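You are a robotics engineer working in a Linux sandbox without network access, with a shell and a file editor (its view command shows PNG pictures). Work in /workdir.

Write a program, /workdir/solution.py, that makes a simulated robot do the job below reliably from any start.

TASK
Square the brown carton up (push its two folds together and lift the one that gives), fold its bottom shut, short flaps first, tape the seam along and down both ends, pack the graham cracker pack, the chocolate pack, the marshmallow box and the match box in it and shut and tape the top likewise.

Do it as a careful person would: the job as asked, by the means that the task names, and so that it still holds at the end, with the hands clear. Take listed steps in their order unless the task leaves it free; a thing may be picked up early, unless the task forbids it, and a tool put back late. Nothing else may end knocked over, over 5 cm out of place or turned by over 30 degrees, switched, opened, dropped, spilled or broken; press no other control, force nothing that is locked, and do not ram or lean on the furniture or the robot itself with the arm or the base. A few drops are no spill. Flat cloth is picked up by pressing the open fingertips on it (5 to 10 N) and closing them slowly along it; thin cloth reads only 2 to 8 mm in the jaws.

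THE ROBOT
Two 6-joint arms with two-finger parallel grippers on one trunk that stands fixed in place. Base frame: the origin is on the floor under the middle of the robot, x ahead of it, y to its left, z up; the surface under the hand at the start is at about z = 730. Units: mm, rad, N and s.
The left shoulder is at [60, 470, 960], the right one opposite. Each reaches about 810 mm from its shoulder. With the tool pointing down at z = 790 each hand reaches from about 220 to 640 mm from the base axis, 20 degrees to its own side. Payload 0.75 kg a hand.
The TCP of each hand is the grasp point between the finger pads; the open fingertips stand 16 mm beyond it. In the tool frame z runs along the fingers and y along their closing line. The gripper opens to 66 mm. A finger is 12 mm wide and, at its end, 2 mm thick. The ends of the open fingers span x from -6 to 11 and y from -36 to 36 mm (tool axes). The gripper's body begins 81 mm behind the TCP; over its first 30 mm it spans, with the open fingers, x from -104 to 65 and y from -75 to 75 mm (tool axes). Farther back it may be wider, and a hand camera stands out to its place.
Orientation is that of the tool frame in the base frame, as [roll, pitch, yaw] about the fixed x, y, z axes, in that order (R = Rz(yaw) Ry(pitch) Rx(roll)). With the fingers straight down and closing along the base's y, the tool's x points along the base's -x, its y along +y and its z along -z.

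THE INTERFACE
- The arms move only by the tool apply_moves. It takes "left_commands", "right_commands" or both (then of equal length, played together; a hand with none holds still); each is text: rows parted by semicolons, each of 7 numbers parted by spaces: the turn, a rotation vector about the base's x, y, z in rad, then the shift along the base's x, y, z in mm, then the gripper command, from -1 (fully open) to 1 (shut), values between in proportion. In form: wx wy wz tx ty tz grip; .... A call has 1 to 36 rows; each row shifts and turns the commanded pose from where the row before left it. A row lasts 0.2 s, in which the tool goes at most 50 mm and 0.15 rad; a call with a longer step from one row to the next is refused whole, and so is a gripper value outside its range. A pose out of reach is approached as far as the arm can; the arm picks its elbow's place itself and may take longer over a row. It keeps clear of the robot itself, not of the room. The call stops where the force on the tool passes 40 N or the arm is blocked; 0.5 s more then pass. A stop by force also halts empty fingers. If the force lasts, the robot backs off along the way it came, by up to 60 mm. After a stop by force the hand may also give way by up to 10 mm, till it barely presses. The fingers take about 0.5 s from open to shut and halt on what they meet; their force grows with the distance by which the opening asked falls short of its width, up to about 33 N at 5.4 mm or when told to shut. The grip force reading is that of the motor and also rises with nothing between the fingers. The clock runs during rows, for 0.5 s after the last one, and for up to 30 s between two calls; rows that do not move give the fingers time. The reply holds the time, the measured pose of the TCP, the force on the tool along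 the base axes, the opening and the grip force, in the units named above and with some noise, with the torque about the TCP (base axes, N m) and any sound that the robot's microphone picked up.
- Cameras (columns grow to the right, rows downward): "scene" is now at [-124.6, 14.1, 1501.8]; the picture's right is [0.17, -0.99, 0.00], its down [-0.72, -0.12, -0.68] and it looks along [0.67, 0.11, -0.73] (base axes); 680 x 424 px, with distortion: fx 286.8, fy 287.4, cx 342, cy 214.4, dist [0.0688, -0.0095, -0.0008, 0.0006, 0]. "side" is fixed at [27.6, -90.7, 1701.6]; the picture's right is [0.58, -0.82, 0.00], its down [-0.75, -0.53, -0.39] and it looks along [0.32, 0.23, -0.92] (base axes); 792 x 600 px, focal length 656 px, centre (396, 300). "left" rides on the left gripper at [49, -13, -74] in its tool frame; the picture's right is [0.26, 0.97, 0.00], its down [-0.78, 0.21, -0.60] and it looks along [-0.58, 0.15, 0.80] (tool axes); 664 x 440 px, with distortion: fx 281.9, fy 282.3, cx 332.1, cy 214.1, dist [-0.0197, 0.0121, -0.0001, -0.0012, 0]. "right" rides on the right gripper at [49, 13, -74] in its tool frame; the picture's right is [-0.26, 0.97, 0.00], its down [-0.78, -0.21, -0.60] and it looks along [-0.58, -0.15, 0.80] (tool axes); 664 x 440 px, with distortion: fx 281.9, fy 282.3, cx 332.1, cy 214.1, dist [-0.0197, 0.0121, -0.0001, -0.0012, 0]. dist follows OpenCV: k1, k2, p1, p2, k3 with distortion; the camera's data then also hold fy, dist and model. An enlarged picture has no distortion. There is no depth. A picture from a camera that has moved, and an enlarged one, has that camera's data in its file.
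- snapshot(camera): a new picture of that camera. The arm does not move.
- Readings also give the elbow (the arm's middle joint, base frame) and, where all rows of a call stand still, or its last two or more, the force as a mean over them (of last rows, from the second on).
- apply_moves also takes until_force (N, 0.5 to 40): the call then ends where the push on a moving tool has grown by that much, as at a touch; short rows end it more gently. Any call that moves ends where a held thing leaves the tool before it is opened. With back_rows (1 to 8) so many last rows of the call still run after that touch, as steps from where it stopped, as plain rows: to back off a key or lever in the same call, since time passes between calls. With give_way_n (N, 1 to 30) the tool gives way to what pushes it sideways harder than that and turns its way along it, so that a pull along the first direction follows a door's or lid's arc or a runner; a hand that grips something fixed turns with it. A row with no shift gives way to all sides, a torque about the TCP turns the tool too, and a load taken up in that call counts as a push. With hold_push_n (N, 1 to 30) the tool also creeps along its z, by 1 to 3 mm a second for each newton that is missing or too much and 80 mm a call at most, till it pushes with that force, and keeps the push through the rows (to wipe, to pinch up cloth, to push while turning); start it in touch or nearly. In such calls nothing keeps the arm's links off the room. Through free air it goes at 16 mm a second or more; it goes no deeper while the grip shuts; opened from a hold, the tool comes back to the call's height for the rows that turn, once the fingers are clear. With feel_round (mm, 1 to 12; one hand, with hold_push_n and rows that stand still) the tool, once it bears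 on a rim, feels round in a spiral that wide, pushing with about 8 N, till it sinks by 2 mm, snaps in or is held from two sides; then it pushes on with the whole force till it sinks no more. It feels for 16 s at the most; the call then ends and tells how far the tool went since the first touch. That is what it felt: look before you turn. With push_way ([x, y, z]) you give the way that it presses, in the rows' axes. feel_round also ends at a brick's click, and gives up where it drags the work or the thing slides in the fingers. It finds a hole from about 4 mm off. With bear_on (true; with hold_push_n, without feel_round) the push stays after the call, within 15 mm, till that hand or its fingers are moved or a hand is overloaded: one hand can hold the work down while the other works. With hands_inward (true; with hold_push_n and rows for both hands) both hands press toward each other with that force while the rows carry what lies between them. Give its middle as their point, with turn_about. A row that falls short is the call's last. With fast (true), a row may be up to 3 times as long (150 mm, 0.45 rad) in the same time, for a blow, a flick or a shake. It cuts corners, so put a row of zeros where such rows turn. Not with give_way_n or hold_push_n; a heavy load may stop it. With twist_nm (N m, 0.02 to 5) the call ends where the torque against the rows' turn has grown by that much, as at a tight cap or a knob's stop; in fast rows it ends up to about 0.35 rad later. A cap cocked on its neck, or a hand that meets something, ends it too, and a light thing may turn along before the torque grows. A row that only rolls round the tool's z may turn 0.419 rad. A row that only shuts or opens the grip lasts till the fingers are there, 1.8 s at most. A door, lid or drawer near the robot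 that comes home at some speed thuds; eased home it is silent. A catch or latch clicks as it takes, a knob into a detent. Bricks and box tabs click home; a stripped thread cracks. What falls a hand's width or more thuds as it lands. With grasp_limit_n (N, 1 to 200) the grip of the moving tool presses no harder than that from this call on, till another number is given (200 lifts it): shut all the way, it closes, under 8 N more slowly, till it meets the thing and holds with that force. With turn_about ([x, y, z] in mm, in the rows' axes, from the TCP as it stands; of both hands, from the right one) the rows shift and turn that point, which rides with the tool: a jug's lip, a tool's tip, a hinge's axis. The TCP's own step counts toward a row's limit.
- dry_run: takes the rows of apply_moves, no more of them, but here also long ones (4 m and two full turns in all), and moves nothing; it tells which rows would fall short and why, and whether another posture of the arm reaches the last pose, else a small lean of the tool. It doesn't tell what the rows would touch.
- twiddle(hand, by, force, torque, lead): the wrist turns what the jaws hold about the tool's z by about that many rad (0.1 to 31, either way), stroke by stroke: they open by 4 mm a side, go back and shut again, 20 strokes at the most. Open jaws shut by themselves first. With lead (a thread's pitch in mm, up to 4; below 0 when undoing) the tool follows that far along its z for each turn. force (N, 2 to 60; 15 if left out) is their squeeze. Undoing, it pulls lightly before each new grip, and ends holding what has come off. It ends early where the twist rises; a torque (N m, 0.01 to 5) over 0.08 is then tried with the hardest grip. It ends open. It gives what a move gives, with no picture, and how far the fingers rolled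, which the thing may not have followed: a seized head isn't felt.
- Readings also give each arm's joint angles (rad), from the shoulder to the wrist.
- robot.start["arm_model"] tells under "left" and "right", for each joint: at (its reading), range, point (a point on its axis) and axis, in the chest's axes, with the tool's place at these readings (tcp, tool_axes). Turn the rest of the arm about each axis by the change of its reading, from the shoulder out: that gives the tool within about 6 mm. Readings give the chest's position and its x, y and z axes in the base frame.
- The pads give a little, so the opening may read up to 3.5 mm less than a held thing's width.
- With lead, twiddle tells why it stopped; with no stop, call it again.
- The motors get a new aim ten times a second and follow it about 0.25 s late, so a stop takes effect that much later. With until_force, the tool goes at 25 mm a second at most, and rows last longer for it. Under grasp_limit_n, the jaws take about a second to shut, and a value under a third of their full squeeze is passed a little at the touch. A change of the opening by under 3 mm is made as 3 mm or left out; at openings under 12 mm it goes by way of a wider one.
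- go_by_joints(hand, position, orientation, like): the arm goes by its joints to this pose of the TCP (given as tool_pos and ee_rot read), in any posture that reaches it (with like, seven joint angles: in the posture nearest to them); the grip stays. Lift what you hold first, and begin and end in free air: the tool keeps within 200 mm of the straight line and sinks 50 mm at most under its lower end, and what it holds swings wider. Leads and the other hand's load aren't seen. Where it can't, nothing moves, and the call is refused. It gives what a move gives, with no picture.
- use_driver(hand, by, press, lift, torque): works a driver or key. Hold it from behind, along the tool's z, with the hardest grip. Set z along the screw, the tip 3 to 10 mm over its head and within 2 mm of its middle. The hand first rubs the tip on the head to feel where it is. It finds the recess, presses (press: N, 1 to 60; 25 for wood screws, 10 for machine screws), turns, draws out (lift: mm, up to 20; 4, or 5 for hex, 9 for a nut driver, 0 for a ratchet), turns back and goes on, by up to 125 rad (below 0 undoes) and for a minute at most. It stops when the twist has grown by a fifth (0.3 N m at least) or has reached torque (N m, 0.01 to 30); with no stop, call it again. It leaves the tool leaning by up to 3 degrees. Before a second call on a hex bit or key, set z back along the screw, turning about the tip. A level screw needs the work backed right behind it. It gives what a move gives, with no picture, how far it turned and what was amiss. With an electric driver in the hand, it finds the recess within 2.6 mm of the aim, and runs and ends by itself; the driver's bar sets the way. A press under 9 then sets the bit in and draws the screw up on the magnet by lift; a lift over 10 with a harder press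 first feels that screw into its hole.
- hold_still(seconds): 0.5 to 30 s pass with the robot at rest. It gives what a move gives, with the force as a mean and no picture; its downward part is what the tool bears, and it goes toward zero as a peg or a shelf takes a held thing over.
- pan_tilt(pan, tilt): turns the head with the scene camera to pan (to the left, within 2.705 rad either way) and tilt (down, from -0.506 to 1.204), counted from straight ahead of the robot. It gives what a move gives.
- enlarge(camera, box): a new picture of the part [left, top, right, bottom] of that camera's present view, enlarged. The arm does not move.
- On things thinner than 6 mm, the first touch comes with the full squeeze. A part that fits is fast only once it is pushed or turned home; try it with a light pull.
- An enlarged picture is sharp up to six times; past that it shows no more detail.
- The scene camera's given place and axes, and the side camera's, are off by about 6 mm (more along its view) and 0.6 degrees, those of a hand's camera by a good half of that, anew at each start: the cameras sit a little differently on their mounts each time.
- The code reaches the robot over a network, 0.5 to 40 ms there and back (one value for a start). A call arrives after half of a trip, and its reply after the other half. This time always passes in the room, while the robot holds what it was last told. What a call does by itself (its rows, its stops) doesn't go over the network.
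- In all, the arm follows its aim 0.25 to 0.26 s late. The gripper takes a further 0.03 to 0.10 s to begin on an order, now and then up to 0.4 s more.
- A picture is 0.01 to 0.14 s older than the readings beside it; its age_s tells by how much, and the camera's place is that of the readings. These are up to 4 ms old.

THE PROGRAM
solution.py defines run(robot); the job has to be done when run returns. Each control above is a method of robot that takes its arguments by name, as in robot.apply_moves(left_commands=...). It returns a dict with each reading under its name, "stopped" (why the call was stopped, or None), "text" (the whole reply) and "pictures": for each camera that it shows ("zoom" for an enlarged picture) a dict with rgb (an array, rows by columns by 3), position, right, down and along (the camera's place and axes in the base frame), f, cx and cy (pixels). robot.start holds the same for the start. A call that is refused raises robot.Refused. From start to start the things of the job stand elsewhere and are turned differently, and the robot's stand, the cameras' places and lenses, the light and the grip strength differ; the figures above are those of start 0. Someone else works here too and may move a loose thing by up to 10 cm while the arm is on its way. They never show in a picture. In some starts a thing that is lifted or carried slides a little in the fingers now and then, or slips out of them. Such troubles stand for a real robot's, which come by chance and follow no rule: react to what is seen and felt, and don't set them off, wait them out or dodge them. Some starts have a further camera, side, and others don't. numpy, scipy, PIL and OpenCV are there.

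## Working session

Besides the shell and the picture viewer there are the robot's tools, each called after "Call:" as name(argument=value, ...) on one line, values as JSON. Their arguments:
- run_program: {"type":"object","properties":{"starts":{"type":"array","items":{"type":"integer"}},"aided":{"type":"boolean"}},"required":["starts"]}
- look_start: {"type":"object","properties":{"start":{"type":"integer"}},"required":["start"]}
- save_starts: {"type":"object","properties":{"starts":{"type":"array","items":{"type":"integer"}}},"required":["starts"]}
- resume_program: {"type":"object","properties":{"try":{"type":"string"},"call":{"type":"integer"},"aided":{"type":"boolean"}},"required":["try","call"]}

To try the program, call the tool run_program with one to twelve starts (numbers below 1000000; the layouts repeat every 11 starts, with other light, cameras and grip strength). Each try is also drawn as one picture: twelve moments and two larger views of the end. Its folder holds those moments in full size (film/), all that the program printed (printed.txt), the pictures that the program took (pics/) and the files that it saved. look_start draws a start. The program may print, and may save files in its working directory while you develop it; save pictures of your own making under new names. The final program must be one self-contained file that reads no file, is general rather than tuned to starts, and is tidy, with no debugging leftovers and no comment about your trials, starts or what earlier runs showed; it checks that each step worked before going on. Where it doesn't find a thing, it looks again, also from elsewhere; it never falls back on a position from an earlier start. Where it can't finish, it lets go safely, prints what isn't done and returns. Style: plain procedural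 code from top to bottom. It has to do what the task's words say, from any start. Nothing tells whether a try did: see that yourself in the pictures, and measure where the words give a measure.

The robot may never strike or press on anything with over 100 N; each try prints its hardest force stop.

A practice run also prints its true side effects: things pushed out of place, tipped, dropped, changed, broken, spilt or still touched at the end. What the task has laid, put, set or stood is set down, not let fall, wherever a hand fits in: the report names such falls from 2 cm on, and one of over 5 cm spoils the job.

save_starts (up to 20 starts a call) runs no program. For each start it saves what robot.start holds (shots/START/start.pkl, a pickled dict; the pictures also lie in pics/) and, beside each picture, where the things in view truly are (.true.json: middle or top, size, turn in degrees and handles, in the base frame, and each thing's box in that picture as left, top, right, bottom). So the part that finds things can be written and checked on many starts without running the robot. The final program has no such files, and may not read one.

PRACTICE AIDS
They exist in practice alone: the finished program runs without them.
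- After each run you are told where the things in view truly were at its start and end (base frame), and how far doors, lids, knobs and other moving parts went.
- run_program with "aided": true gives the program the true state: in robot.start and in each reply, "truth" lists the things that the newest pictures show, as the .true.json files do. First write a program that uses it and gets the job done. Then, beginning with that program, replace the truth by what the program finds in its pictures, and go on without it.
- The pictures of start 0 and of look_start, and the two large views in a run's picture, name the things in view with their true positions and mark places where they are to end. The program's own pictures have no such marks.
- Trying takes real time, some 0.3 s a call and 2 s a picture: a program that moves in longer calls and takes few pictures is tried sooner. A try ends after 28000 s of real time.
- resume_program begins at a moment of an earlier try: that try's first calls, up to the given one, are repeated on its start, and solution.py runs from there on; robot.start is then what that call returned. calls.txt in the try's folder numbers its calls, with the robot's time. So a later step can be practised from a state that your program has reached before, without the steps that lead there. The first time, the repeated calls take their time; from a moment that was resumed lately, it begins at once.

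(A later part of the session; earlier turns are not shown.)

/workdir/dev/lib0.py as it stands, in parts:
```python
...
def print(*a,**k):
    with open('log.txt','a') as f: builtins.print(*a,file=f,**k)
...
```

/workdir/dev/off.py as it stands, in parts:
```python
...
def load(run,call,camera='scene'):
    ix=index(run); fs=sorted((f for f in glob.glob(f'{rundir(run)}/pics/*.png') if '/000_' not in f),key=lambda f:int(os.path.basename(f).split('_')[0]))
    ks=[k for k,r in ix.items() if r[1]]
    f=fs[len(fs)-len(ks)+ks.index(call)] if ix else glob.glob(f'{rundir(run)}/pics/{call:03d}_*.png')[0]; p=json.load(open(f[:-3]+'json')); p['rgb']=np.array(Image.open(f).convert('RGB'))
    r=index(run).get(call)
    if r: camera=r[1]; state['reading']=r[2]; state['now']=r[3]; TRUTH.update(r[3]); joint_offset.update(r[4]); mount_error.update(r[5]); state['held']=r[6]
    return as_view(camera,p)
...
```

```bash
cd /workdir; cat src/1kin.py src/9dev.py dev/build.py
```

```text
import cv2
import numpy as np
from scipy.optimize import least_squares
from scipy.spatial.transform import Rotation

HANDS = ('left', 'right')
X, Y, Z = np.eye(3)
SHOULDER = {'left': np.array([60., 470., 960.]), 'right': np.array([60., -470., 960.])}
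JOINT_SIGN = {'left': np.array([-1, 1, 1, -1, 1, -1]), 'right': np.ones(6)}
JOINT_LOW = np.array([-3.03, -1.79, 0.06, -3.03, -1.81, -3.03])
JOINT_HIGH = np.array([3.03, 1.20, 3.08, 3.03, 2.17, 3.03])
UPPER_ARM, ELBOW_LEAN, FOREARM, WRIST = 305.85, 0.196, 300., 199.7
TIP = 16.
DECK_FRONT, DECK_TOP = 190., 836.
HAND_HULL = np.array([[0, 34, 16], [0, -34, 16], [0, 75, -90], [0, -75, -90], [-104, 0, -100], [65, 0, -85],
                      [0, 35, -200], [0, -35, -200], [35, 0, -200], [-35, 0, -200]], float)
HAND_POINTS = np.array([a + (b - a) * t for a in HAND_HULL for b in HAND_HULL for t in np.arange(0, 0.55, 0.1)])
TOOL_IN_WRIST = np.array([[0., 0., 1.], [0., 1., 0.], [-1., 0., 0.]])

joint_offset = {hand: np.zeros(6) for hand in HANDS}


def vec(*a):
    return np.array(a, float)


def unit(v):
    return np.asarray(v, float) / np.linalg.norm(v)


def about(axis, angle):
    """Rotation by an angle in rad about a unit axis."""
    x, y, z = axis
    k = np.array([[0, -z, y], [z, 0, -x], [-y, x, 0]])
    return np.eye(3) + np.sin(angle) * k + (1 - np.cos(angle)) * k @ k


def turn(axis, degrees):
    return about(axis, np.radians(degrees))


def rotvec(R):
    return Rotation.from_matrix(R).as_rotvec()


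def rotation(v):
    return cv2.Rodrigues(np.asarray(v, float))[0]


def wrap(a):
    return (a + np.pi) % (2 * np.pi) - np.pi


def forward(hand, q):
    upper = about(Z, q[0]) @ about(Y, q[1] + ELBOW_LEAN)
    fore = about(Z, q[0]) @ about(Y, q[1] + q[2] - np.pi / 2)
    R = fore @ about(X, q[3]) @ about(Y, q[4]) @ about(X, q[5]) @ TOOL_IN_WRIST
    return SHOULDER[hand] + UPPER_ARM * upper[:, 2] + FOREARM * fore[:, 0] + WRIST * R[:, 2], R


def on_deck(points):
    return np.any((points[:, 0] < DECK_FRONT) & (points[:, 2] < DECK_TOP))


def inverse(hand, p, R, like):
    """Joint angles for a pose, in the posture nearest to `like`; None where there are none."""
    w = p - WRIST * R[:, 2] - SHOULDER[hand]
    d = np.linalg.norm(w)
    if not 120 < d < UPPER_ARM + FOREARM - 3 or on_deck(p + HAND_HULL @ R.T):
        return None
    heading = np.arctan2(w[1], w[0])
    lean = np.arctan2(np.hypot(w[0], w[1]), w[2])
    at_shoulder = np.arccos((UPPER_ARM ** 2 + d * d - FOREARM ** 2) / (2 * UPPER_ARM * d))
    at_elbow = np.arccos((UPPER_ARM ** 2 + FOREARM ** 2 - d * d) / (2 * UPPER_ARM * FOREARM))
    q1 = lean - at_shoulder - ELBOW_LEAN
    q2 = np.pi - at_elbow + ELBOW_LEAN
    M = (about(Z, heading) @ about(Y, q1 + q2 - np.pi / 2)).T @ R @ TOOL_IN_WRIST.T
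    q4 = np.arccos(np.clip(M[0, 0], -1, 1))
    q3, q5 = np.arctan2(M[1, 0], -M[2, 0]), np.arctan2(M[0, 1], M[0, 2])
    q = vec(heading, q1, q2, q3, q4, q5)
    if like is not None:
        wrists = [like[3:] + wrap(wrist - like[3:]) for wrist in (q[3:], vec(q3 + np.pi, -q4, q5 + np.pi))]
        q[3:] = min(wrists, key=lambda wrist: np.abs(wrist - like[3:]).sum())
    motors = q - joint_offset[hand]
    return q if np.all(motors > JOINT_LOW) and np.all(motors < JOINT_HIGH) else None


def follow(hand, tips, R, q):
    """The next posture on a path; where the wrist is nearly straight, the tool may lean a little off."""
    wanted = R
    for _ in range(4):
        reached = inverse(hand, tips - TIP * R[:, 2], R, q)
        if reached is None or abs(reached[3] - q[3]) < 0.3:
            break
        roll = q[3] + np.clip(reached[3] - q[3], -0.2, 0.2)
        fore = about(Z, reached[0]) @ about(Y, reached[1] + reached[2] - np.pi / 2) @ about(X, roll)
        bend = np.arctan2(-fore[:, 2] @ wanted[:, 2], fore[:, 0] @ wanted[:, 2])
        rest = (fore @ about(Y, bend)).T @ wanted @ TOOL_IN_WRIST.T
        R = fore @ about(Y, bend) @ about(X, np.arctan2(rest[2, 1], rest[1, 1])) @ TOOL_IN_WRIST
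    if reached is None or np.abs(reached - q).max() > 0.5 or R[:, 2] @ wanted[:, 2] < 0.99:
        return None
    return reached


# ---- dev only
import builtins, pickle, time, base64, traceback, zlib
np.set_printoptions(precision=1, suppress=True, linewidth=220)
TRUTH={}; CALLS=[0]; HEARD=[]
def note(*a):
    with open('log.txt','a') as f: builtins.print(*[round(float(x),1) if isinstance(x,(float,np.floating)) else x for x in a],file=f)
class Counting:
    def __init__(s,r): s.r=r; s.start=r.start; s.Refused=r.Refused
    def __getattr__(s,n):
        def f(**k):
            CALLS[0]+=1; r=getattr(s.r,n)(**k)
            if r.get('pictures'):
                state['now']={t['name']:t for t in r.get('truth',[])}; TRUTH.update(state['now'])
                rd={k:v for k,v in state['reading'].items() if k not in('pictures','text','truth')}
                with open('views.pkl','ab') as f: pickle.dump((CALLS[0],k.get('camera'),rd,state['now'],dict(joint_offset),dict(mount_error),state.get('held')),f)
            for l in r.get('text','').split('\n'):
                if l.startswith('heard'): HEARD.append(l[7:40])
            return r
        return f
def where(e): return ' < '.join(f'{f.name}:{f.lineno}' for f in traceback.extract_tb(e.__traceback__)[:0:-1])
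def rep(tag='',*hands):
    note(tag,*[f"{h[0]} tip{tip(h)} err{tip(h)-aim(h)[0]} F{np.round(force(h))} gap{gap(h):.1f}" for h in hands or HANDS],*HEARD); HEARD.clear()
def qs(*hands): note('  q',*[np.round(joints(h),2).tolist() for h in hands or HANDS])
def brief(tag=''):
    o=[]
    for n,t in state.get('now',{}).items():
        n=n.replace('brown carton','')
        if n=='': o.append(f"C{[int(v) for v in t['centre']]} yaw{t['yaw']:g} tilt{t['tilt']:g}")
        elif 'now' in t and (abs(t['now'])>2 or 'wall' in n) and 'back wall' not in n and not ('right wall' in n and 'brown carton left wall' in state['now']): o.append(f"{''.join(w[0] for w in n.split())}={t['now']:.0f}")
    note('   T',tag,' '.join(o),*HEARD); HEARD.clear()
def tr(name):
    t=next((t for n,t in TRUTH.items() if name in n and ('centre' in t or 'top' in t)),None); return t and (t.get('centre',t.get('top')),t.get('yaw'),t.get('tilt'))
def true_tube():
    t=TRUTH.get('brown carton'); w=state.get('now',{}).get('brown carton left wall') or state.get('now',{}).get('brown carton right wall')
    return t and np.r_[placed(-115*X,(*t['centre'][:2],t['yaw']))[:2],t['yaw'],w['now'] if w else -1,t['tilt']]
def true_box():
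    t=state.get('now',{}).get('brown carton inside') or next(({'top':list(np.round(placed(-81.7*Y*np.sign((turn(Z,c['yaw'])@Y)@(vec(*c['centre'])-placed(0*Z,state['box']))),(*c['centre'][:2],c['yaw'])))),'yaw':c['yaw']} for c in [state.get('now',{}).get('brown carton')] if c and 'box' in state),None); f=[(''.join(w[0] for w in n.split()[2:]),round(x['now'])) for n,x in state.get('now',{}).items() if 'now' in x and (abs(x['now'])>2 and 'flap' in n or n.endswith('left wall') or n.endswith('right wall'))]
    return t and f"{np.array(t['top'][:2])} {(t['yaw']+90)%180-90:.0f} "+' '.join(f'{a}={b}' for a,b in sorted(f))
def true_gun():
    t=next((t for n,t in state.get('now',{}).items() if n.endswith('tape gun') and 'handles' in t),None)
    if not t: return None
    G0=tip_pose('right')[1]@state['held'][1].T; c=vec(*t['centre']); d=vec(*t['handles'][0])-c
    def res(v):
        G=rotation(v)@G0
        return np.r_[G@vec(-94,-18,0)-d,1.0*(np.degrees(np.arccos(G[2,2]))-t['tilt']),np.hypot(*G[:2,0])*(np.degrees(wrap(np.arctan2(G[1,0],G[0,0])-np.radians(t['yaw'])))),v*2]
    G=rotation(least_squares(res,np.zeros(3)).x)@G0
    return c+G@(ROLLER-29*Z),G
def gunlog(tag,look=True):
    if look: state['robot'].snapshot(camera='scene')
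    g=true_gun() if look else None; s,w=box_axes(); p,R=tip_pose('right'); G=R@state['held'][1].T; ro=p+G@(ROLLER-state['held'][0])
    B=on_box(0,0,2)
    f=lambda r,G:'%.0f %.0f %.0f p%.0f'%((r-B)@s,(r-B)@w,(r-B)[2],np.degrees(np.arctan2(-G[2,0],G[:,0]@s)))
    note('   ',tag,'read',f(ro,G),'true',g and f(*g),'tq %.2f'%(state['reading']['right_ft_torque']@w),'gap',gap('right'),*HEARD); HEARD.clear()
def dlook(P=(400,-60,830),w=700,tag=''):
    v=scene_view(vec(*P),w); brief(tag); return v
def checkpoint(name):
    d={k:v for k,v in state.items() if k not in('robot','reading','scene','now','view')}
    if 'scene' in state: d['scene']=dict(state['scene'],hsv=None,rgb=np.zeros(state['scene']['rgb'].shape[:2],bool))
    pickle.dump((CALLS[0],d,joint_offset,mount_error,TRUTH),open(f'cp_{name}.pkl','wb'))
def run(robot):
    robot=Counting(robot); TRUTH.update({t['name']:t for t in robot.start.get('truth',[])})
    if RESUME:
        CALLS[0],d,jo,me,T=pickle.loads(zlib.decompress(base64.b64decode(RESUME))); state.update(d,robot=robot,reading=robot.start); state.setdefault('rips',0); state.setdefault('edge',230); isinstance(state.get('long'),dict) and state.update(long=(lambda a:90 if a>60 else -56 if a<-30 else 0)(state['long']['left']),short=87*(state['long']['left']>60)); joint_offset.update(jo); mount_error.update(me); TRUTH.update(T)
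    else: begin(robot)
    try:
        for name in STEPS:
            t=time.time(); note('==',name,'call',CALLS[0],'t',state['reading']['t']); eval(name if '(' in name else name+'()'); checkpoint(''.join(c for c in name.replace('insist','') if c.isalnum() or c=='_')+'2'*('(*' in name))
        note('== end call',CALLS[0],'t',state['reading']['t'])
    except Exception as e:
        note('FAILED',repr(e),' < '.join(f'{f.name}:{f.lineno}' for f in traceback.extract_tb(e.__traceback__)[:0:-1]))
        try: dlook(w=900,tag='failed')
        except Exception: pass
    if BYE: robot.pan_tilt(pan=2.6,tilt=-0.4)
def LOOK(): rep('   mv'); dlook((400,-60,850),700)
#!/usr/bin/env python3
# build.py [-r RUN CHECKPOINT] [-x extra.py] [-k] step step ...
import sys,glob,pickle,base64,zlib,py_compile,os
os.chdir('/workdir'); a=sys.argv[1:]; res='None'; extra=''; bye=True
while a and a[0][0]=='-':
    if a[0]=='-r':
        run=glob.glob(f'runs/{a[1]}*')[0]; b=open(f'{run}/cp_{a[2]}.pkl','rb').read(); res=repr(base64.b64encode(zlib.compress(b)).decode()); print('resume',run[5:],'call',pickle.loads(b)[0]); a=a[3:]
    elif a[0]=='-x': extra+=open(a[1]).read(); a=a[2:]
    elif a[0]=='-k': bye=False; a=a[1:]
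if len(a)==1 and ':' in a[0]:
    allsteps=open('dev/steps.txt').read().split(); i,j=a[0].split(':'); a=allsteps[allsteps.index(i) if i else 0:allsteps.index(j)+1 if j else None]
open('solution.py','w').write(''.join(open(f).read() for f in sorted(glob.glob('src/*.py')))+extra+f'\nSTEPS={a!r}\nBYE={bye}\nRESUME={res}\n')
py_compile.compile('solution.py',doraise=True)
```

```bash
cd /workdir; cat dev/mock.py | head -80; cat dev/stubs.py | head -120; cat dev/offshots.py; ls runs | tail -30
```

```text
import sys,pickle,json,glob,os,numpy as np,traceback
os.makedirs('/tmp/mock',exist_ok=True); os.chdir('/tmp/mock')
def one(st):
    if os.path.exists('log.txt'): os.remove('log.txt')
    G={}; exec(compile(open('/workdir/solution.py').read(),'solution.py','exec'),G)
    start=pickle.load(open(f'/workdir/shots/{st}/start.pkl','rb')); T={}
    for f in glob.glob(f'/workdir/shots/{st}/pics/*.true.json'):
        for t in json.load(open(f))['things']: T[t['name']]=t
    GUN={2:(470,-415,5),4:(535,-439,-3),5:(438,-366,33),7:(480,-440,5),8:(414,-388,-8),9:(420,-400,10),10:(474,-416,10)}
    if 'red tape gun' not in T: g=GUN[st]; T['red tape gun']=dict(name='red tape gun',centre=[g[0],g[1],759],yaw=g[2],tilt=0)
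    start['truth']=list(T.values())
    class Rb:
        class Refused(Exception): pass
        def __init__(s): s.start=start; s.r=dict(start); s.r['stopped']=None; s.r['text']=''; s.n=0
        def put(s,h):
            q=G['state'][h]['q']-G['joint_offset'][h]; p,R=G['forward'](h,q)
            s.r[h+'_tool_pos']=list(p); s.r[h+'_ee_rot']=list(G['Rotation'].from_matrix(R).as_euler('xyz'))
            s.r[h+'_joint angles']=list(np.insert(q*G['JOINT_SIGN'][h],2,0)); s.r[h+'_finger_gap']=G['state'][h]['gap']
        def apply_moves(s,**k):
            s.n+=1
            for h in('left','right'):
                if h+'_commands' in k:
                    A=np.array([[float(x) for x in r.split()] for r in k[h+'_commands'].split(';')])
                    if np.linalg.norm(A[:,3:6],axis=1).max()>50 or np.linalg.norm(A[:,:3],axis=1).max()>.15: print('ROW TOO LONG')
                s.put(h)
            s.r['t']=round(s.r['t']+.5+.2*len(A),1); return dict(s.r)
        def enlarge(s,camera,box):
            assert box[2]>box[0] and box[3]>box[1] and min(box)>=0,box
            return {'pictures':{'zoom':start['pictures'][camera]},'truth':start['truth']}
        def snapshot(s,camera): return {'pictures':{camera:start['pictures'][camera]},'truth':start['truth']}
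        def __getattr__(s,n): return lambda **k: dict(s.r,pictures=None)
    rb=Rb()
    if G['RESUME']:
        _,d,jo,_,_=pickle.loads(G['zlib'].decompress(G['base64'].b64decode(G['RESUME']))); G['state'].update(d); G['joint_offset'].update(jo); rb.put('left'); rb.put('right'); start.update(rb.r)
    G['T']=T; exec(open('/workdir/dev/stubs.py').read(),G)
    G['run'](rb); L=open('log.txt').read()
    print(st,[l for l in L.split('\n') if l.startswith('FAILED')] or 'ok',rb.n,'moves',rb.r['t'],'s')
    if 'v' in sys.argv: print(L)
    print('   tight:',*[f'{k[0]}/{k[1]} r{v[0]:.0f} j{v[1]:.2f} d{v[2]:.0f};' for k,v in G['REACH'].items() if (v[0]>585 or v[1]<.15 or v[2]<15) and k[0]!='survey'])
for a in sys.argv[1:]:
    if a=='all': [one(s) for s in range(11)]
    elif a not in 'vq': one(int(a))
def fit_outlines(rims,shapes,guess,spread,gates=None):
    shapes(np.asarray(guess,float)); return np.asarray(guess,float),np.asarray(spread,float)*.02,200*len(rims)
def calibrate(views,flat): return np.r_[flat,np.zeros(30)],np.zeros(33),200*len(views)
def rim(*a,**k): return np.zeros((100,2)),np.zeros((100,2))
W={n:np.r_[t['centre'][:2],t['yaw']] for n,t in T.items() if 'yaw' in t and 'centre' in t}
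W['flat']=np.r_[placed(-115*X,W['brown carton'])[:2],W['brown carton'][2]]; seen={}
def find_flat():
    seen['flat']=seen.get('flat',0)+1
    return (BENCH+eval(__import__('os').environ.get('OFF','0')) if seen.get('dragged') else W['flat']),scene_view(vec(400,-60,TABLE),900)
def locate(model,view,guess): return np.asarray(guess,float)
def find_gun(): return seen.get('gun',W['red tape gun'])
def find_pack(name): seen['pack']=name; return W[name],scene_view(vec(400,-60,TABLE),900)
def share(view,parts,*c):
    p=np.asarray(parts)[0]; r=cv2.minAreaRect(p[:,:2].astype(np.float32))
    return float(all(cv2.rotatedRectangleIntersection(r,(tuple(W[n][:2]),tuple(PACKS[n][1][:2]),W[n][2]))[0]==0 for n in PACKS))
def creep(ways,most,give=4.,step=2.):
    if give==6: seen['dragged']=1
    move(**{h:(aim(h)[0]+w*min(most/2,14),aim(h)[1]) for h,w in ways.items()}); return True
_need=need
def need(c,t):
    if not c and not any(k in t for k in ('missed','did not get to','do not give','does not take','slipped')): _need(c,t)
_let=let_go; _take=take
def take(hand,model,pose,grip,*a,**k): seen['grip']=grip; return _take(hand,model,pose,grip,*a,**k)
def let_go(hand,*a,**k):
    p,R=aim(hand); K=R@seen['grip'][1].T; pose=np.r_[(p-K@seen['grip'][0])[:2],np.degrees(np.arctan2(K[1,0],K[0,0]))]
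    if hand=='right': seen['gun']=pose
    else: W[seen['pack']]=pose
    _let(hand,*a,**k)
_play=play
def play(planned,**k):
    import inspect
    fn=next(f.function for f in inspect.stack(0)[1:] if f.function not in('move','go','shift','travel','swing','creep','park','let_go','<lambda>'))
    for h,qs_ in planned.items():
        for q in qs_:
            p,R=forward(h,q); d=np.linalg.norm(p-WRIST*R[:,2]-SHOULDER[h]); m=min((q-JOINT_LOW).min(),(JOINT_HIGH-q).min()); hull=p+HAND_HULL@R.T
            deck=np.maximum(hull[:,0]-DECK_FRONT,hull[:,2]-DECK_TOP).min()
            o=REACH.setdefault((fn,h[0]),[0,9,999]); o[:]=max(o[0],d),min(o[1],m),min(o[2],deck)
    if 'q' in __import__('sys').argv: note('      ',fn,*[(h[0],round(np.linalg.norm(forward(h,v[-1])[0]-WRIST*forward(h,v[-1])[1][:,2]-SHOULDER[h])),np.round(v[-1],2).tolist()) for h,v in planned.items()])
    return _play(planned,**k)
REACH={}
def true_gun(): return None
if 'gun home' in state: seen['gun']=GUN_DOCK
def bare(*a): return False
def sight_gun():
    go('right', rolling(END + 5, 40, 80), step=12)
_share=share
def share(view,parts,*c): return 0. if len(parts)==5 else _share(view,parts,*c)
_lag=lag
def lag(hand):
    import inspect
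    if inspect.stack(0)[1].function=='excess': return -SIDE[hand]*Y*max(0,88-np.linalg.norm(aim('left')[0]-aim('right')[0])/2)
    return _lag(hand)

def see_carton(shapes,height):
    state['view']=scene_view(placed(height*Z,state['box']),680)
    fn=[f.function for f in __import__('inspect').stack(0)]
    k=next((k for k in ('stand_up','tip_over','set_upright') if k in fn),None); seen[k]=seen.get(k,-1)+1
    return (0 if len(shapes)==1 else seen[k] if k!='set_upright' else 1-seen[k]),np.asarray(state['box'],float)
def moved(): pass

def table_top(view,height=0): return (PLAN[...,0]>float(__import__('os').environ.get('EDGE',230))).astype(np.uint8)
def fit_carton(*a): return None
_gap=gap
def gap(hand): return 22. if __import__('inspect').stack(0)[1].function=='lay_gun' else _gap(hand)
exec(open('/workdir/dev/off.py').read())
def shot(s,camera):
    st=pickle.load(open(f'shots/{s}/start.pkl','rb')); state['reading']=st; p=dict(st['pictures'][camera])
    if 'dist' in p:
        K=np.array([[p['f'],0,p['cx']],[0,p.get('fy',p['f']),p['cy']],[0,0,1]]); K2=K.copy(); K2[1,1]=p['f']
        p['rgb']=cv2.undistort(p['rgb'],K,np.array(p['dist']),None,K2)
    T={}
    for f in glob.glob(f'shots/{s}/pics/*.true.json'):
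        for t in json.load(open(f))['things']: T[t['name']]=t
    balance.clear()
    return as_view(camera,p),T
091_start8
092_start8
093_start11
093_start12
093_start13
093_start14
094_start11
095_start11
096_start11
097_start13
097_start14
097_start15
097_start16
097_start17
097_start18
097_start19
097_start20
097_start21
098_start16
098_start17
098_start19
098_start20
098_start22
098_start23
098_start24
098_start25
098_start26
098_start27
098_start29
098_start32
```

```bash
cd /workdir; python3 - <<'E'
import json,glob
for s in range(11):
    t=json.load(open(glob.glob(f'shots/{s}/pics/*scene*.true.json')[0]))
    t=t if isinstance(t,list) else t.get('things',t)
    print(s,' | '.join(f"{x['name'][:9]} {[int(v) for v in x.get('centre',x.get('top'))[:2]]} {x.get('yaw')}" for x in t if ('centre' in x) and ('pack' in x['name'] or 'box' in x['name'] or 'gun' in x['name'] or x['name']=='brown carton')))
E
cat dev/off.py; cat dev/packtest.py; cat dev/packset.py
```

```text
0 brown car [384, -29] -94.0 | graham cr [295, 337] -72.0 | chocolate [383, 172] -79.0 | marshmall [476, 308] -150.0 | match box [539, 140] 140.0 | red tape  [476, -451] 14.0
1 brown car [377, 23] -57.0 | graham cr [358, 307] 100.0 | chocolate [549, 248] -86.0 | marshmall [448, 300] -83.0 | match box [658, 205] 140.0 | red tape  [410, -370] 13.0
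2 brown car [439, -80] -119.0 | graham cr [489, 311] 13.0 | chocolate [403, 165] -96.0 | marshmall [642, 262] 76.0 | match box [525, 90] -6.0
3 brown car [389, -9] -66.0 | graham cr [323, 296] -99.0 | chocolate [413, 215] -90.0 | marshmall [534, 270] -111.0 | match box [585, 124] 83.0 | red tape  [582, -378] 32.0
4 brown car [400, -4] -88.0 | graham cr [306, 280] -117.0 | chocolate [407, 206] -97.0 | marshmall [530, 290] 20.0 | match box [576, 170] 37.0
5 brown car [420, 32] -80.0 | graham cr [233, 279] -79.0 | chocolate [334, 307] -88.0 | marshmall [490, 386] -136.0 | match box [454, 224] 7.0
6 brown car [388, 40] -88.0 | graham cr [253, 255] -87.0 | chocolate [344, 247] -94.0 | marshmall [470, 338] -94.0 | match box [576, 254] 98.0 | red tape  [417, -351] 33.0
7 brown car [434, 16] -99.0 | graham cr [288, 284] -83.0 | chocolate [395, 224] -94.0 | marshmall [477, 292] 84.0 | match box [597, 215] 84.0
8 brown car [370, 19] -68.0 | graham cr [284, 259] -86.0 | chocolate [372, 323] -87.0 | marshmall [504, 303] -97.0 | match box [601, 321] -47.0
9 brown car [338, 14] -93.0 | graham cr [296, 313] 79.0 | chocolate [377, 244] -89.0 | marshmall [545, 270] -63.0 | match box [540, 73] 76.0
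10 brown car [460, 10] -90.0 | graham cr [320, 268] 77.0 | chocolate [426, 298] 97.0 | marshmall [516, 245] -89.0 | match box [670, 260] 36.0
# offline access to the pictures of runs
import glob,json,pickle,os,sys,numpy as np
from PIL import Image
os.chdir('/workdir')
exec(''.join(open(f).read() for f in sorted(glob.glob('src/*.py'))))
def note(*a): print(*[round(float(x),1) if isinstance(x,(float,np.floating)) else x for x in a])
def rundir(run): return sorted(glob.glob(f'runs/{run}*'))[0]
def index(run):
    out={}; f=rundir(run)+'/views.pkl'
    if os.path.exists(f):
        with open(f,'rb') as h:
            try:
                while True: r=pickle.load(h); out[r[0]]=r
            except EOFError: pass
    return out
def cal(run,cp):
    _,d,jo,me,T=pickle.load(open(f'{rundir(run)}/cp_{cp}.pkl','rb')); joint_offset.update(jo); mount_error.update(me); state.update(d); return T
def load(run,call,camera='scene'):
    ix=index(run); fs=sorted((f for f in glob.glob(f'{rundir(run)}/pics/*.png') if '/000_' not in f),key=lambda f:int(os.path.basename(f).split('_')[0]))
    ks=[k for k,r in ix.items() if r[1]]
    f=fs[len(fs)-len(ks)+ks.index(call)] if ix else glob.glob(f'{rundir(run)}/pics/{call:03d}_*.png')[0]; p=json.load(open(f[:-3]+'json')); p['rgb']=np.array(Image.open(f).convert('RGB'))
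    r=index(run).get(call)
    if r: camera=r[1]; state['reading']=r[2]; state['now']=r[3]; TRUTH.update(r[3]); joint_offset.update(r[4]); mount_error.update(r[5]); state['held']=r[6]
    return as_view(camera,p)
def draw(view,parts=(),rims=(),text=''):
    im=view['rgb'].copy()
    for part in parts:
        fl=project(view,np.asarray(part)).astype(np.float32); cv2.polylines(im,[np.round((cv2.convexHull(fl)-.5)*8).astype(np.int32)],True,(0,255,255),1,cv2.LINE_AA,3)
    for px in rims:
        for x,y in px: cv2.circle(im,(int(x),int(y)),1,(255,0,255),-1)
    cv2.putText(im,str(text),(4,14),0,.45,(255,255,0),1); return im
def sheet(ims,cols=3,scale=.8,out='pics/m.png'):
    ims=[cv2.resize(i,None,fx=scale,fy=scale,interpolation=cv2.INTER_AREA) for i in ims]; h=max(i.shape[0] for i in ims); w=max(i.shape[1] for i in ims)
    W=np.zeros((h*((len(ims)+cols-1)//cols),w*cols,3),np.uint8)
    for k,i in enumerate(ims): W[h*(k//cols):h*(k//cols)+i.shape[0],w*(k%cols):w*(k%cols)+i.shape[1]]=i
    Image.fromarray(W).save(out)
exec(open('/workdir/dev/off.py').read())
from multiprocessing import Pool
def note(*a): state['last']=a
def getview(o):
    run,k,name,true,f,r,h=o
    p=json.load(open(f[:-3]+'json')); p['rgb']=np.array(Image.open(f).convert('RGB')); state['reading']=r[2]; joint_offset.update(r[4]); mount_error.update(r[5]); return as_view(r[1],p)
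def one(o):
    run,k,name,true,f,r,h=o; v=getview(o); rng=np.random.default_rng(k); m=GUN if name=='gun' else pack_model(name)
    res=[]
    for t in range(3):
        g=true+rng.normal(size=3)*(5,5,2); p=locate(m,v,g)
        res.append(None if p is None else np.r_[(turn(Z,true[2]).T@np.r_[p[:2]-true[:2],0])[:2],p[2]-true[2]])
    last=state['last']
    wrong=[]
    for t in range(5):
        a=rng.uniform(0,6.28); g=true+np.r_[rng.uniform(40,100)*vec(np.cos(a),np.sin(a)),rng.normal()*10]; p=locate(m,v,g); p=p if p is None else locate(m,v,p)
        if p is not None and (np.linalg.norm(p[:2]-true[:2])>22): wrong.append((np.round(p-true).tolist(),state['last'][-1].tolist()))
    return res,wrong,last
if __name__=='__main__':
    S=pickle.load(open('/tmp/packset.pkl','rb'))
    with Pool(2) as P: R=P.map(one,S)
    for name in list(PACKS)+['gun']:
        E=np.array([e for o,(res,_,_) in zip(S,R) if o[2]==name for e in res if e is not None]); n=sum(3 for o in S if o[2]==name)
        print(name,'ok',len(E),'/',n,'mean',E.mean(0),'sd',E.std(0),'max',np.abs(E).max(0),'false',sum(len(w) for o,(_,w,_) in zip(S,R) if o[2]==name))
    for name in list(PACKS)+['gun']: print(name,np.percentile([l[-1] for o,(_,_,l) in zip(S,R) if o[2]==name],(0,10,50,90,100),axis=0).T.tolist())
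    for o,(res,w,last) in zip(S,R):
        if any(e is None for e in res) or w or np.ptp(res,axis=0).max()>3: print(o[0],o[1],o[2][:6],round(o[6]),[None if e is None else np.round(e).tolist() for e in res],w,*last[4:])
# collects hand views of packs from aided runs into /tmp/packset.pkl
exec(open('/workdir/dev/off.py').read())
out=[]
for d in sorted(glob.glob('runs/09[0-9]*')+glob.glob('runs/1[0-9][0-9]*')):
    run=d[5:]; ix=index(run)
    fs=sorted((f for f in glob.glob(f'{d}/pics/*.png') if '/000_' not in f),key=lambda f:int(os.path.basename(f).split('_')[0])); ks=[k for k,r in ix.items() if r[1]]
    for k,r in ix.items():
        if r[1] not in HANDS: continue
        state['reading']=r[2]; joint_offset.update(r[4]); t=tip(r[1])
        for n,x in r[3].items():
            name=next((p for p in PACKS if p in n),None) if r[1]=='left' else ('gun' if n.endswith('tape gun') else None)
            if name and 'centre' in x and x['centre'][2]<765 and x.get('tilt',0)<3 and np.linalg.norm(t[:2]-x['centre'][:2])<(30 if name!='gun' else 90) and 790<t[2]<880 and r[2][r[1]+'_finger_gap']>60 and not (name!='gun' and abs(x['centre'][1])<60 and x['centre'][0]<480):
                f=fs[len(fs)-len(ks)+ks.index(k)]
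                out.append((run,k,name,vec(*x['centre'][:2],x['yaw']),f,r,t[2]-730))
pickle.dump(out,open('/tmp/packset.pkl','wb')); print(len(out),{n:sum(o[2]==n for o in out) for n in list(PACKS)+['gun']})
```

```bash
cd /workdir; for r in runs/097_start* runs/098_start*; do echo "== $r"; grep -n "TROUBLE\|FAILED" $r/log.txt | cut -c1-200; done; awk '/== make_room/,/== insist\(square/' runs/098_start24/log.txt | cut -c1-220
```

```text
== runs/097_start13
118:   TROUBLE Trouble('a thing is not where it was') need:115 < take:803 < stow:1610
205:   TROUBLE Trouble('a part of the seam is bare') need:115
== runs/097_start14
16:   TROUBLE Trouble('the fingers missed their grip') need:115 < take:813 < fetch:886
134:   TROUBLE Trouble('the graham cracker pack did not get to its place') need:115 < carry:861 < stow:1612
== runs/097_start15
== runs/097_start16
130:   TROUBLE Trouble('the fingers came down on something') need:115 < take:809 < stow:1610
141:   TROUBLE Trouble('a pose is out of reach') need:115 < move:278 < go:283 < take:809 < stow:1610
147:FAILED Trouble('the left hand finds no free way') travel:404 < park:635 < withdraw:646 < insist:657 < pack:1655 < <module>:1
== runs/097_start17
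118:   TROUBLE Trouble('a thing is not where it was') need:115 < take:803 < stow:1610
124:   TROUBLE Trouble('a thing is not where it was') need:115 < take:803 < stow:1610
130:   TROUBLE Trouble('a thing is not where it was') need:115 < take:803 < stow:1610
136:FAILED Trouble('a thing is not where it was') need:115 < take:803 < stow:1610 < insist:658 < pack:1655 < <module>:1
== runs/097_start18
79:   TROUBLE Trouble('a part of the seam is bare') need:115
== runs/097_start19
2:FAILED Trouble('the right hand finds no free way') travel:404 < park:635 < survey:705 < <module>:1
== runs/097_start20
20:   TROUBLE Trouble('the match box did not get to its place') need:115 < carry:861 < fetch:888
138:   TROUBLE Trouble('a thing is not where it was') need:115 < take:803 < stow:1610
145:   TROUBLE Trouble('a thing is not where it was') need:115 < take:803 < stow:1610
152:   TROUBLE Trouble('a thing is not where it was') need:115 < take:803 < stow:1610
159:FAILED Trouble('a thing is not where it was') need:115 < take:803 < stow:1610 < insist:658 < pack:1655 < <module>:1
== runs/097_start21
== runs/098_start16
22:   TROUBLE Trouble('the graham cracker pack did not get to its place') need:118 < carry:903 < fetch:930
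28:   TROUBLE Trouble('a thing is not where it was') need:118 < take:841 < fetch:928
34:   TROUBLE Trouble('a thing is not where it was') need:118 < take:841 < fetch:928
40:FAILED Trouble('a thing is not where it was') need:118 < take:841 < fetch:928 < insist:686 < make_room:940 < <module>:1
== runs/098_start17
== runs/098_start19
45:   TROUBLE Trouble('the long flaps jam') need:118 < fold_long:1266 < fold_flaps:1290
59:   TROUBLE Trouble('the long flaps jam') need:118 < fold_long:1266 < fold_flaps:1290
128:   TROUBLE Trouble('a thing is not where it was') need:118 < take:841 < stow:1653
154:   TROUBLE Trouble('a thing is not where it was') need:118 < take:841 < stow:1653
== runs/098_start20
17:   TROUBLE Trouble('a thing is not where it was') need:118 < take:841 < fetch:928
== runs/098_start22
135:   TROUBLE Trouble('the fingers missed their grip') need:118 < take:851 < stow:1653
140:   TROUBLE Trouble('a thing is not where it was') need:118 < take:841 < fetch:928 < stow:1642
== runs/098_start23
== runs/098_start24
36:   TROUBLE Trouble('the marshmallow box did not get to its place') need:118 < carry:903 < fetch:930
45:   TROUBLE Trouble('the marshmallow box did not get to its place') need:118 < carry:903 < fetch:930
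54:   TROUBLE Trouble('the marshmallow box did not get to its place') need:118 < carry:903 < fetch:930
61:FAILED Trouble('the fingers missed their grip') need:118 < take:851 < fetch:928 < insist:686 < make_room:940 < <module>:1
== runs/098_start25
== runs/098_start26
57:   TROUBLE Trouble('the long flaps jam') need:118 < fold_long:1266 < fold_flaps:1290
124:   TROUBLE Trouble('a thing is not where it was') need:118 < take:841 < stow:1653
== runs/098_start27
80:   TROUBLE Trouble('a part of the seam is bare') need:118
== runs/098_start29
== runs/098_start32
== make_room call 53 t 107.4
   locate scene red [ 465.3 -400.9   15.1] [0.5 0.3 0.3] 402 [95.  0.  0.]
   locate right red [ 465.4 -403.3   15. ] [0.6 0.3 0.2] 381 [81.  1.  0.]
   locate right red [ 463.9 -403.3   14.9] [0.4 0.3 0.2] 399 [84.  1.  0.]
   took r tip[ 409.1 -435.9  741.8] err[-1.5  0.2 -1.2] F[ 2. -1.  7.] gap21.7
   gun [ 463.9 -403.3   14.9] ([464.0, -404.0, 759.0], 14.0, 0)
   locate scene red [ 472.9 -451.8   57.3] [0.4 0.5 0.3] 413 [95.  1.  0.]
   locate scene purple [404.2 166.1  83.8] [0.7 0.8 0.9] 102 [63.  0.  0.]
   chocolate pack [404.2 166.1  83.8] ([403.0, 165.0, 743.0], -96.0, 0)
   locate left purple [403.3 164.7  84.1] [0.3 0.3 0.5] 162 [53.  0.  0.]
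   locate left purple [403.7 164.9  84.2] [0.3 0.2 0.4] 142 [54.  0.  0.]
   took l tip[403.7 155.8 742. ] err[ 0.8 -1.1 -0. ] F[-5.  5.  1.] gap49.8
   to [340. 230.  90.] grip [ 0.  0. -1.]
   locate scene purple [343.5 234.1  90.3] [0.5 0.6 0.7] 155 [61.  2.  0.]
   chocolate pack [343.5 234.1  90.3] ([342.0, 233.0, 743.0], -90.0, 0)
   locate scene yellow [526.3  90.9 172.2] [1.4 0.9 1.5] 116 [76.  0.  0.]
   match box [526.3  90.9 172.2] ([525.0, 90.0, 743.0], -6.0, 0)
   locate left yellow [524.5  90.1 174.1] [0.6 0.5 1. ] 104 [93.  1.  0.]
   locate left yellow [524.5  92.2 174.5] [0.5 0.3 0.6] 134 [91.  0.  0.]
   took l tip[534.8  90.8 744.7] err[ 2.4 -0.6  2.7] F[ 2. -3.  3.] gap47.0
   to [560. 190. 180.] grip [-0.2  0.  -1. ]
   locate scene yellow [559.3 191.6  -1.7] [1.3 0.9 1.6] 96 [73.  0.  0.]
   match box [559.3 191.6  -1.7] ([560.0, 191.0, 743.0], 1.0, 0)
   locate scene green [490.  312.2  12.6] [1.  0.6 0.8] 112 [68.  1.  0.]
   graham cracker pack [490.  312.2  12.6] ([489.0, 311.0, 750.0], 13.0, 0)
   locate scene pink [644.4 263.   76.5] [1.4 1.2 2.2] 96 [88.  0.  0.]
   marshmallow box [644.4 263.   76.5] ([642.0, 262.0, 751.0], 76.0, 0)
   locate left pink [640.3 264.3  76.5] [0.4 0.3 0.7] 148 [96.  0.  0.]
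   locate left pink [640.2 264.1  76.2] [0.3 0.2 0.4] 196 [95.  0.  0.]
   took l tip[643.2 271.6 750.3] err[ 1.1 -0.3  0.1] F[-9.  2.  2.] gap58.0
   to [460. 230.   0.] grip [ 0.  -0.2 -1. ]
   STOP stopped in row 7 (left hand): the held thing left the tool; the commanded pose is now the measured one [[-0.33, 0.92, 0.84, 0.01, 1.18, 1.5]]
   TROUBLE Trouble('the marshmallow box did not get to its place') need:118 < carry:903 < fetch:930
   T trouble C[439, -80, 732] yaw-119 tilt0 lw=2
   locate scene pink [646.9 264.   73.1] [1.5 1.  2.2] 95 [88.  0.  0.]
   marshmallow box [646.9 264.   73.1] ([645.0, 262.0, 751.0], 72.0, 0)
   locate left pink [643.5 262.9  72.7] [0.3 0.3 0.5] 172 [95.  0.  0.]
   locate left pink [643.9 262.7  72.5] [0.2 0.2 0.4] 206 [93.  0.  0.]
   took l tip[641.4 252.4 750.2] err[-0.1 -2.6  1.4] F[-5.  2.  2.] gap60.1
   to [600. 410.   0.] grip [ 0.  -0.3 -1. ]
   STOP stopped in row 5 (left hand): the held thing left the tool; the commanded pose is now the measured one [[-0.36, 0.9, 0.94, 0.01, 1.02, -1.62]]
   TROUBLE Trouble('the marshmallow box did not get to its place') need:118 < carry:903 < fetch:930
   T trouble C[439, -80, 732] yaw-119 tilt0 lw=2
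   locate scene pink [646.4 261.8  73.7] [1.4 1.  2.2] 95 [88.  0.  0.]
   marshmallow box [646.4 261.8  73.7] ([645.0, 260.0, 751.0], 72.0, 0)
   locate left pink [644.4 260.7  72.3] [0.3 0.4 0.6] 165 [95.  0.  0.]
   locate left pink [644.5 260.7  72.2] [0.2 0.2 0.4] 208 [93.  0.  0.]
   took l tip[642.9 252.6 751.9] err[ 0.8 -0.5  3.1] F[-3.  2.  0.] gap59.8
   to [600. 410.   0.] grip [ 0.  -0.3 -1. ]
   STOP stopped in row 4 (left hand): the held thing left the tool; the commanded pose is now the measured one [[-0.36, 0.92, 0.95, 0.02, 1.0, -1.62]]
   TROUBLE Trouble('the marshmallow box did not get to its place') need:118 < carry:903 < fetch:930
   T trouble C[439, -80, 732] yaw-119 tilt0 lw=2
   locate scene pink [650.4 258.9  72.9] [1.4 1.4 2.3] 101 [87.  0.  0.]
   marshmallow box [650.4 258.9  72.9] ([648.0, 259.0, 751.0], 73.0, 0)
   locate left pink [647.3 259.2  73.1] [0.3 0.4 0.5] 161 [95.  0.  0.]
   locate left pink [650.8 258.4  72.9] [0.2 0.2 0.4] 200 [93.  0.  0.]
   took l tip[649.3 249.1 748.7] err[ 0.8 -1.7 -0.1] F[-9.  3.  2.] gap0.6
FAILED Trouble('the fingers missed their grip') need:118 < take:851 < fetch:928 < insist:686 < make_room:940 < <module>:1
   T failed C[439, -80, 732] yaw-119 tilt0 lw=2
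```

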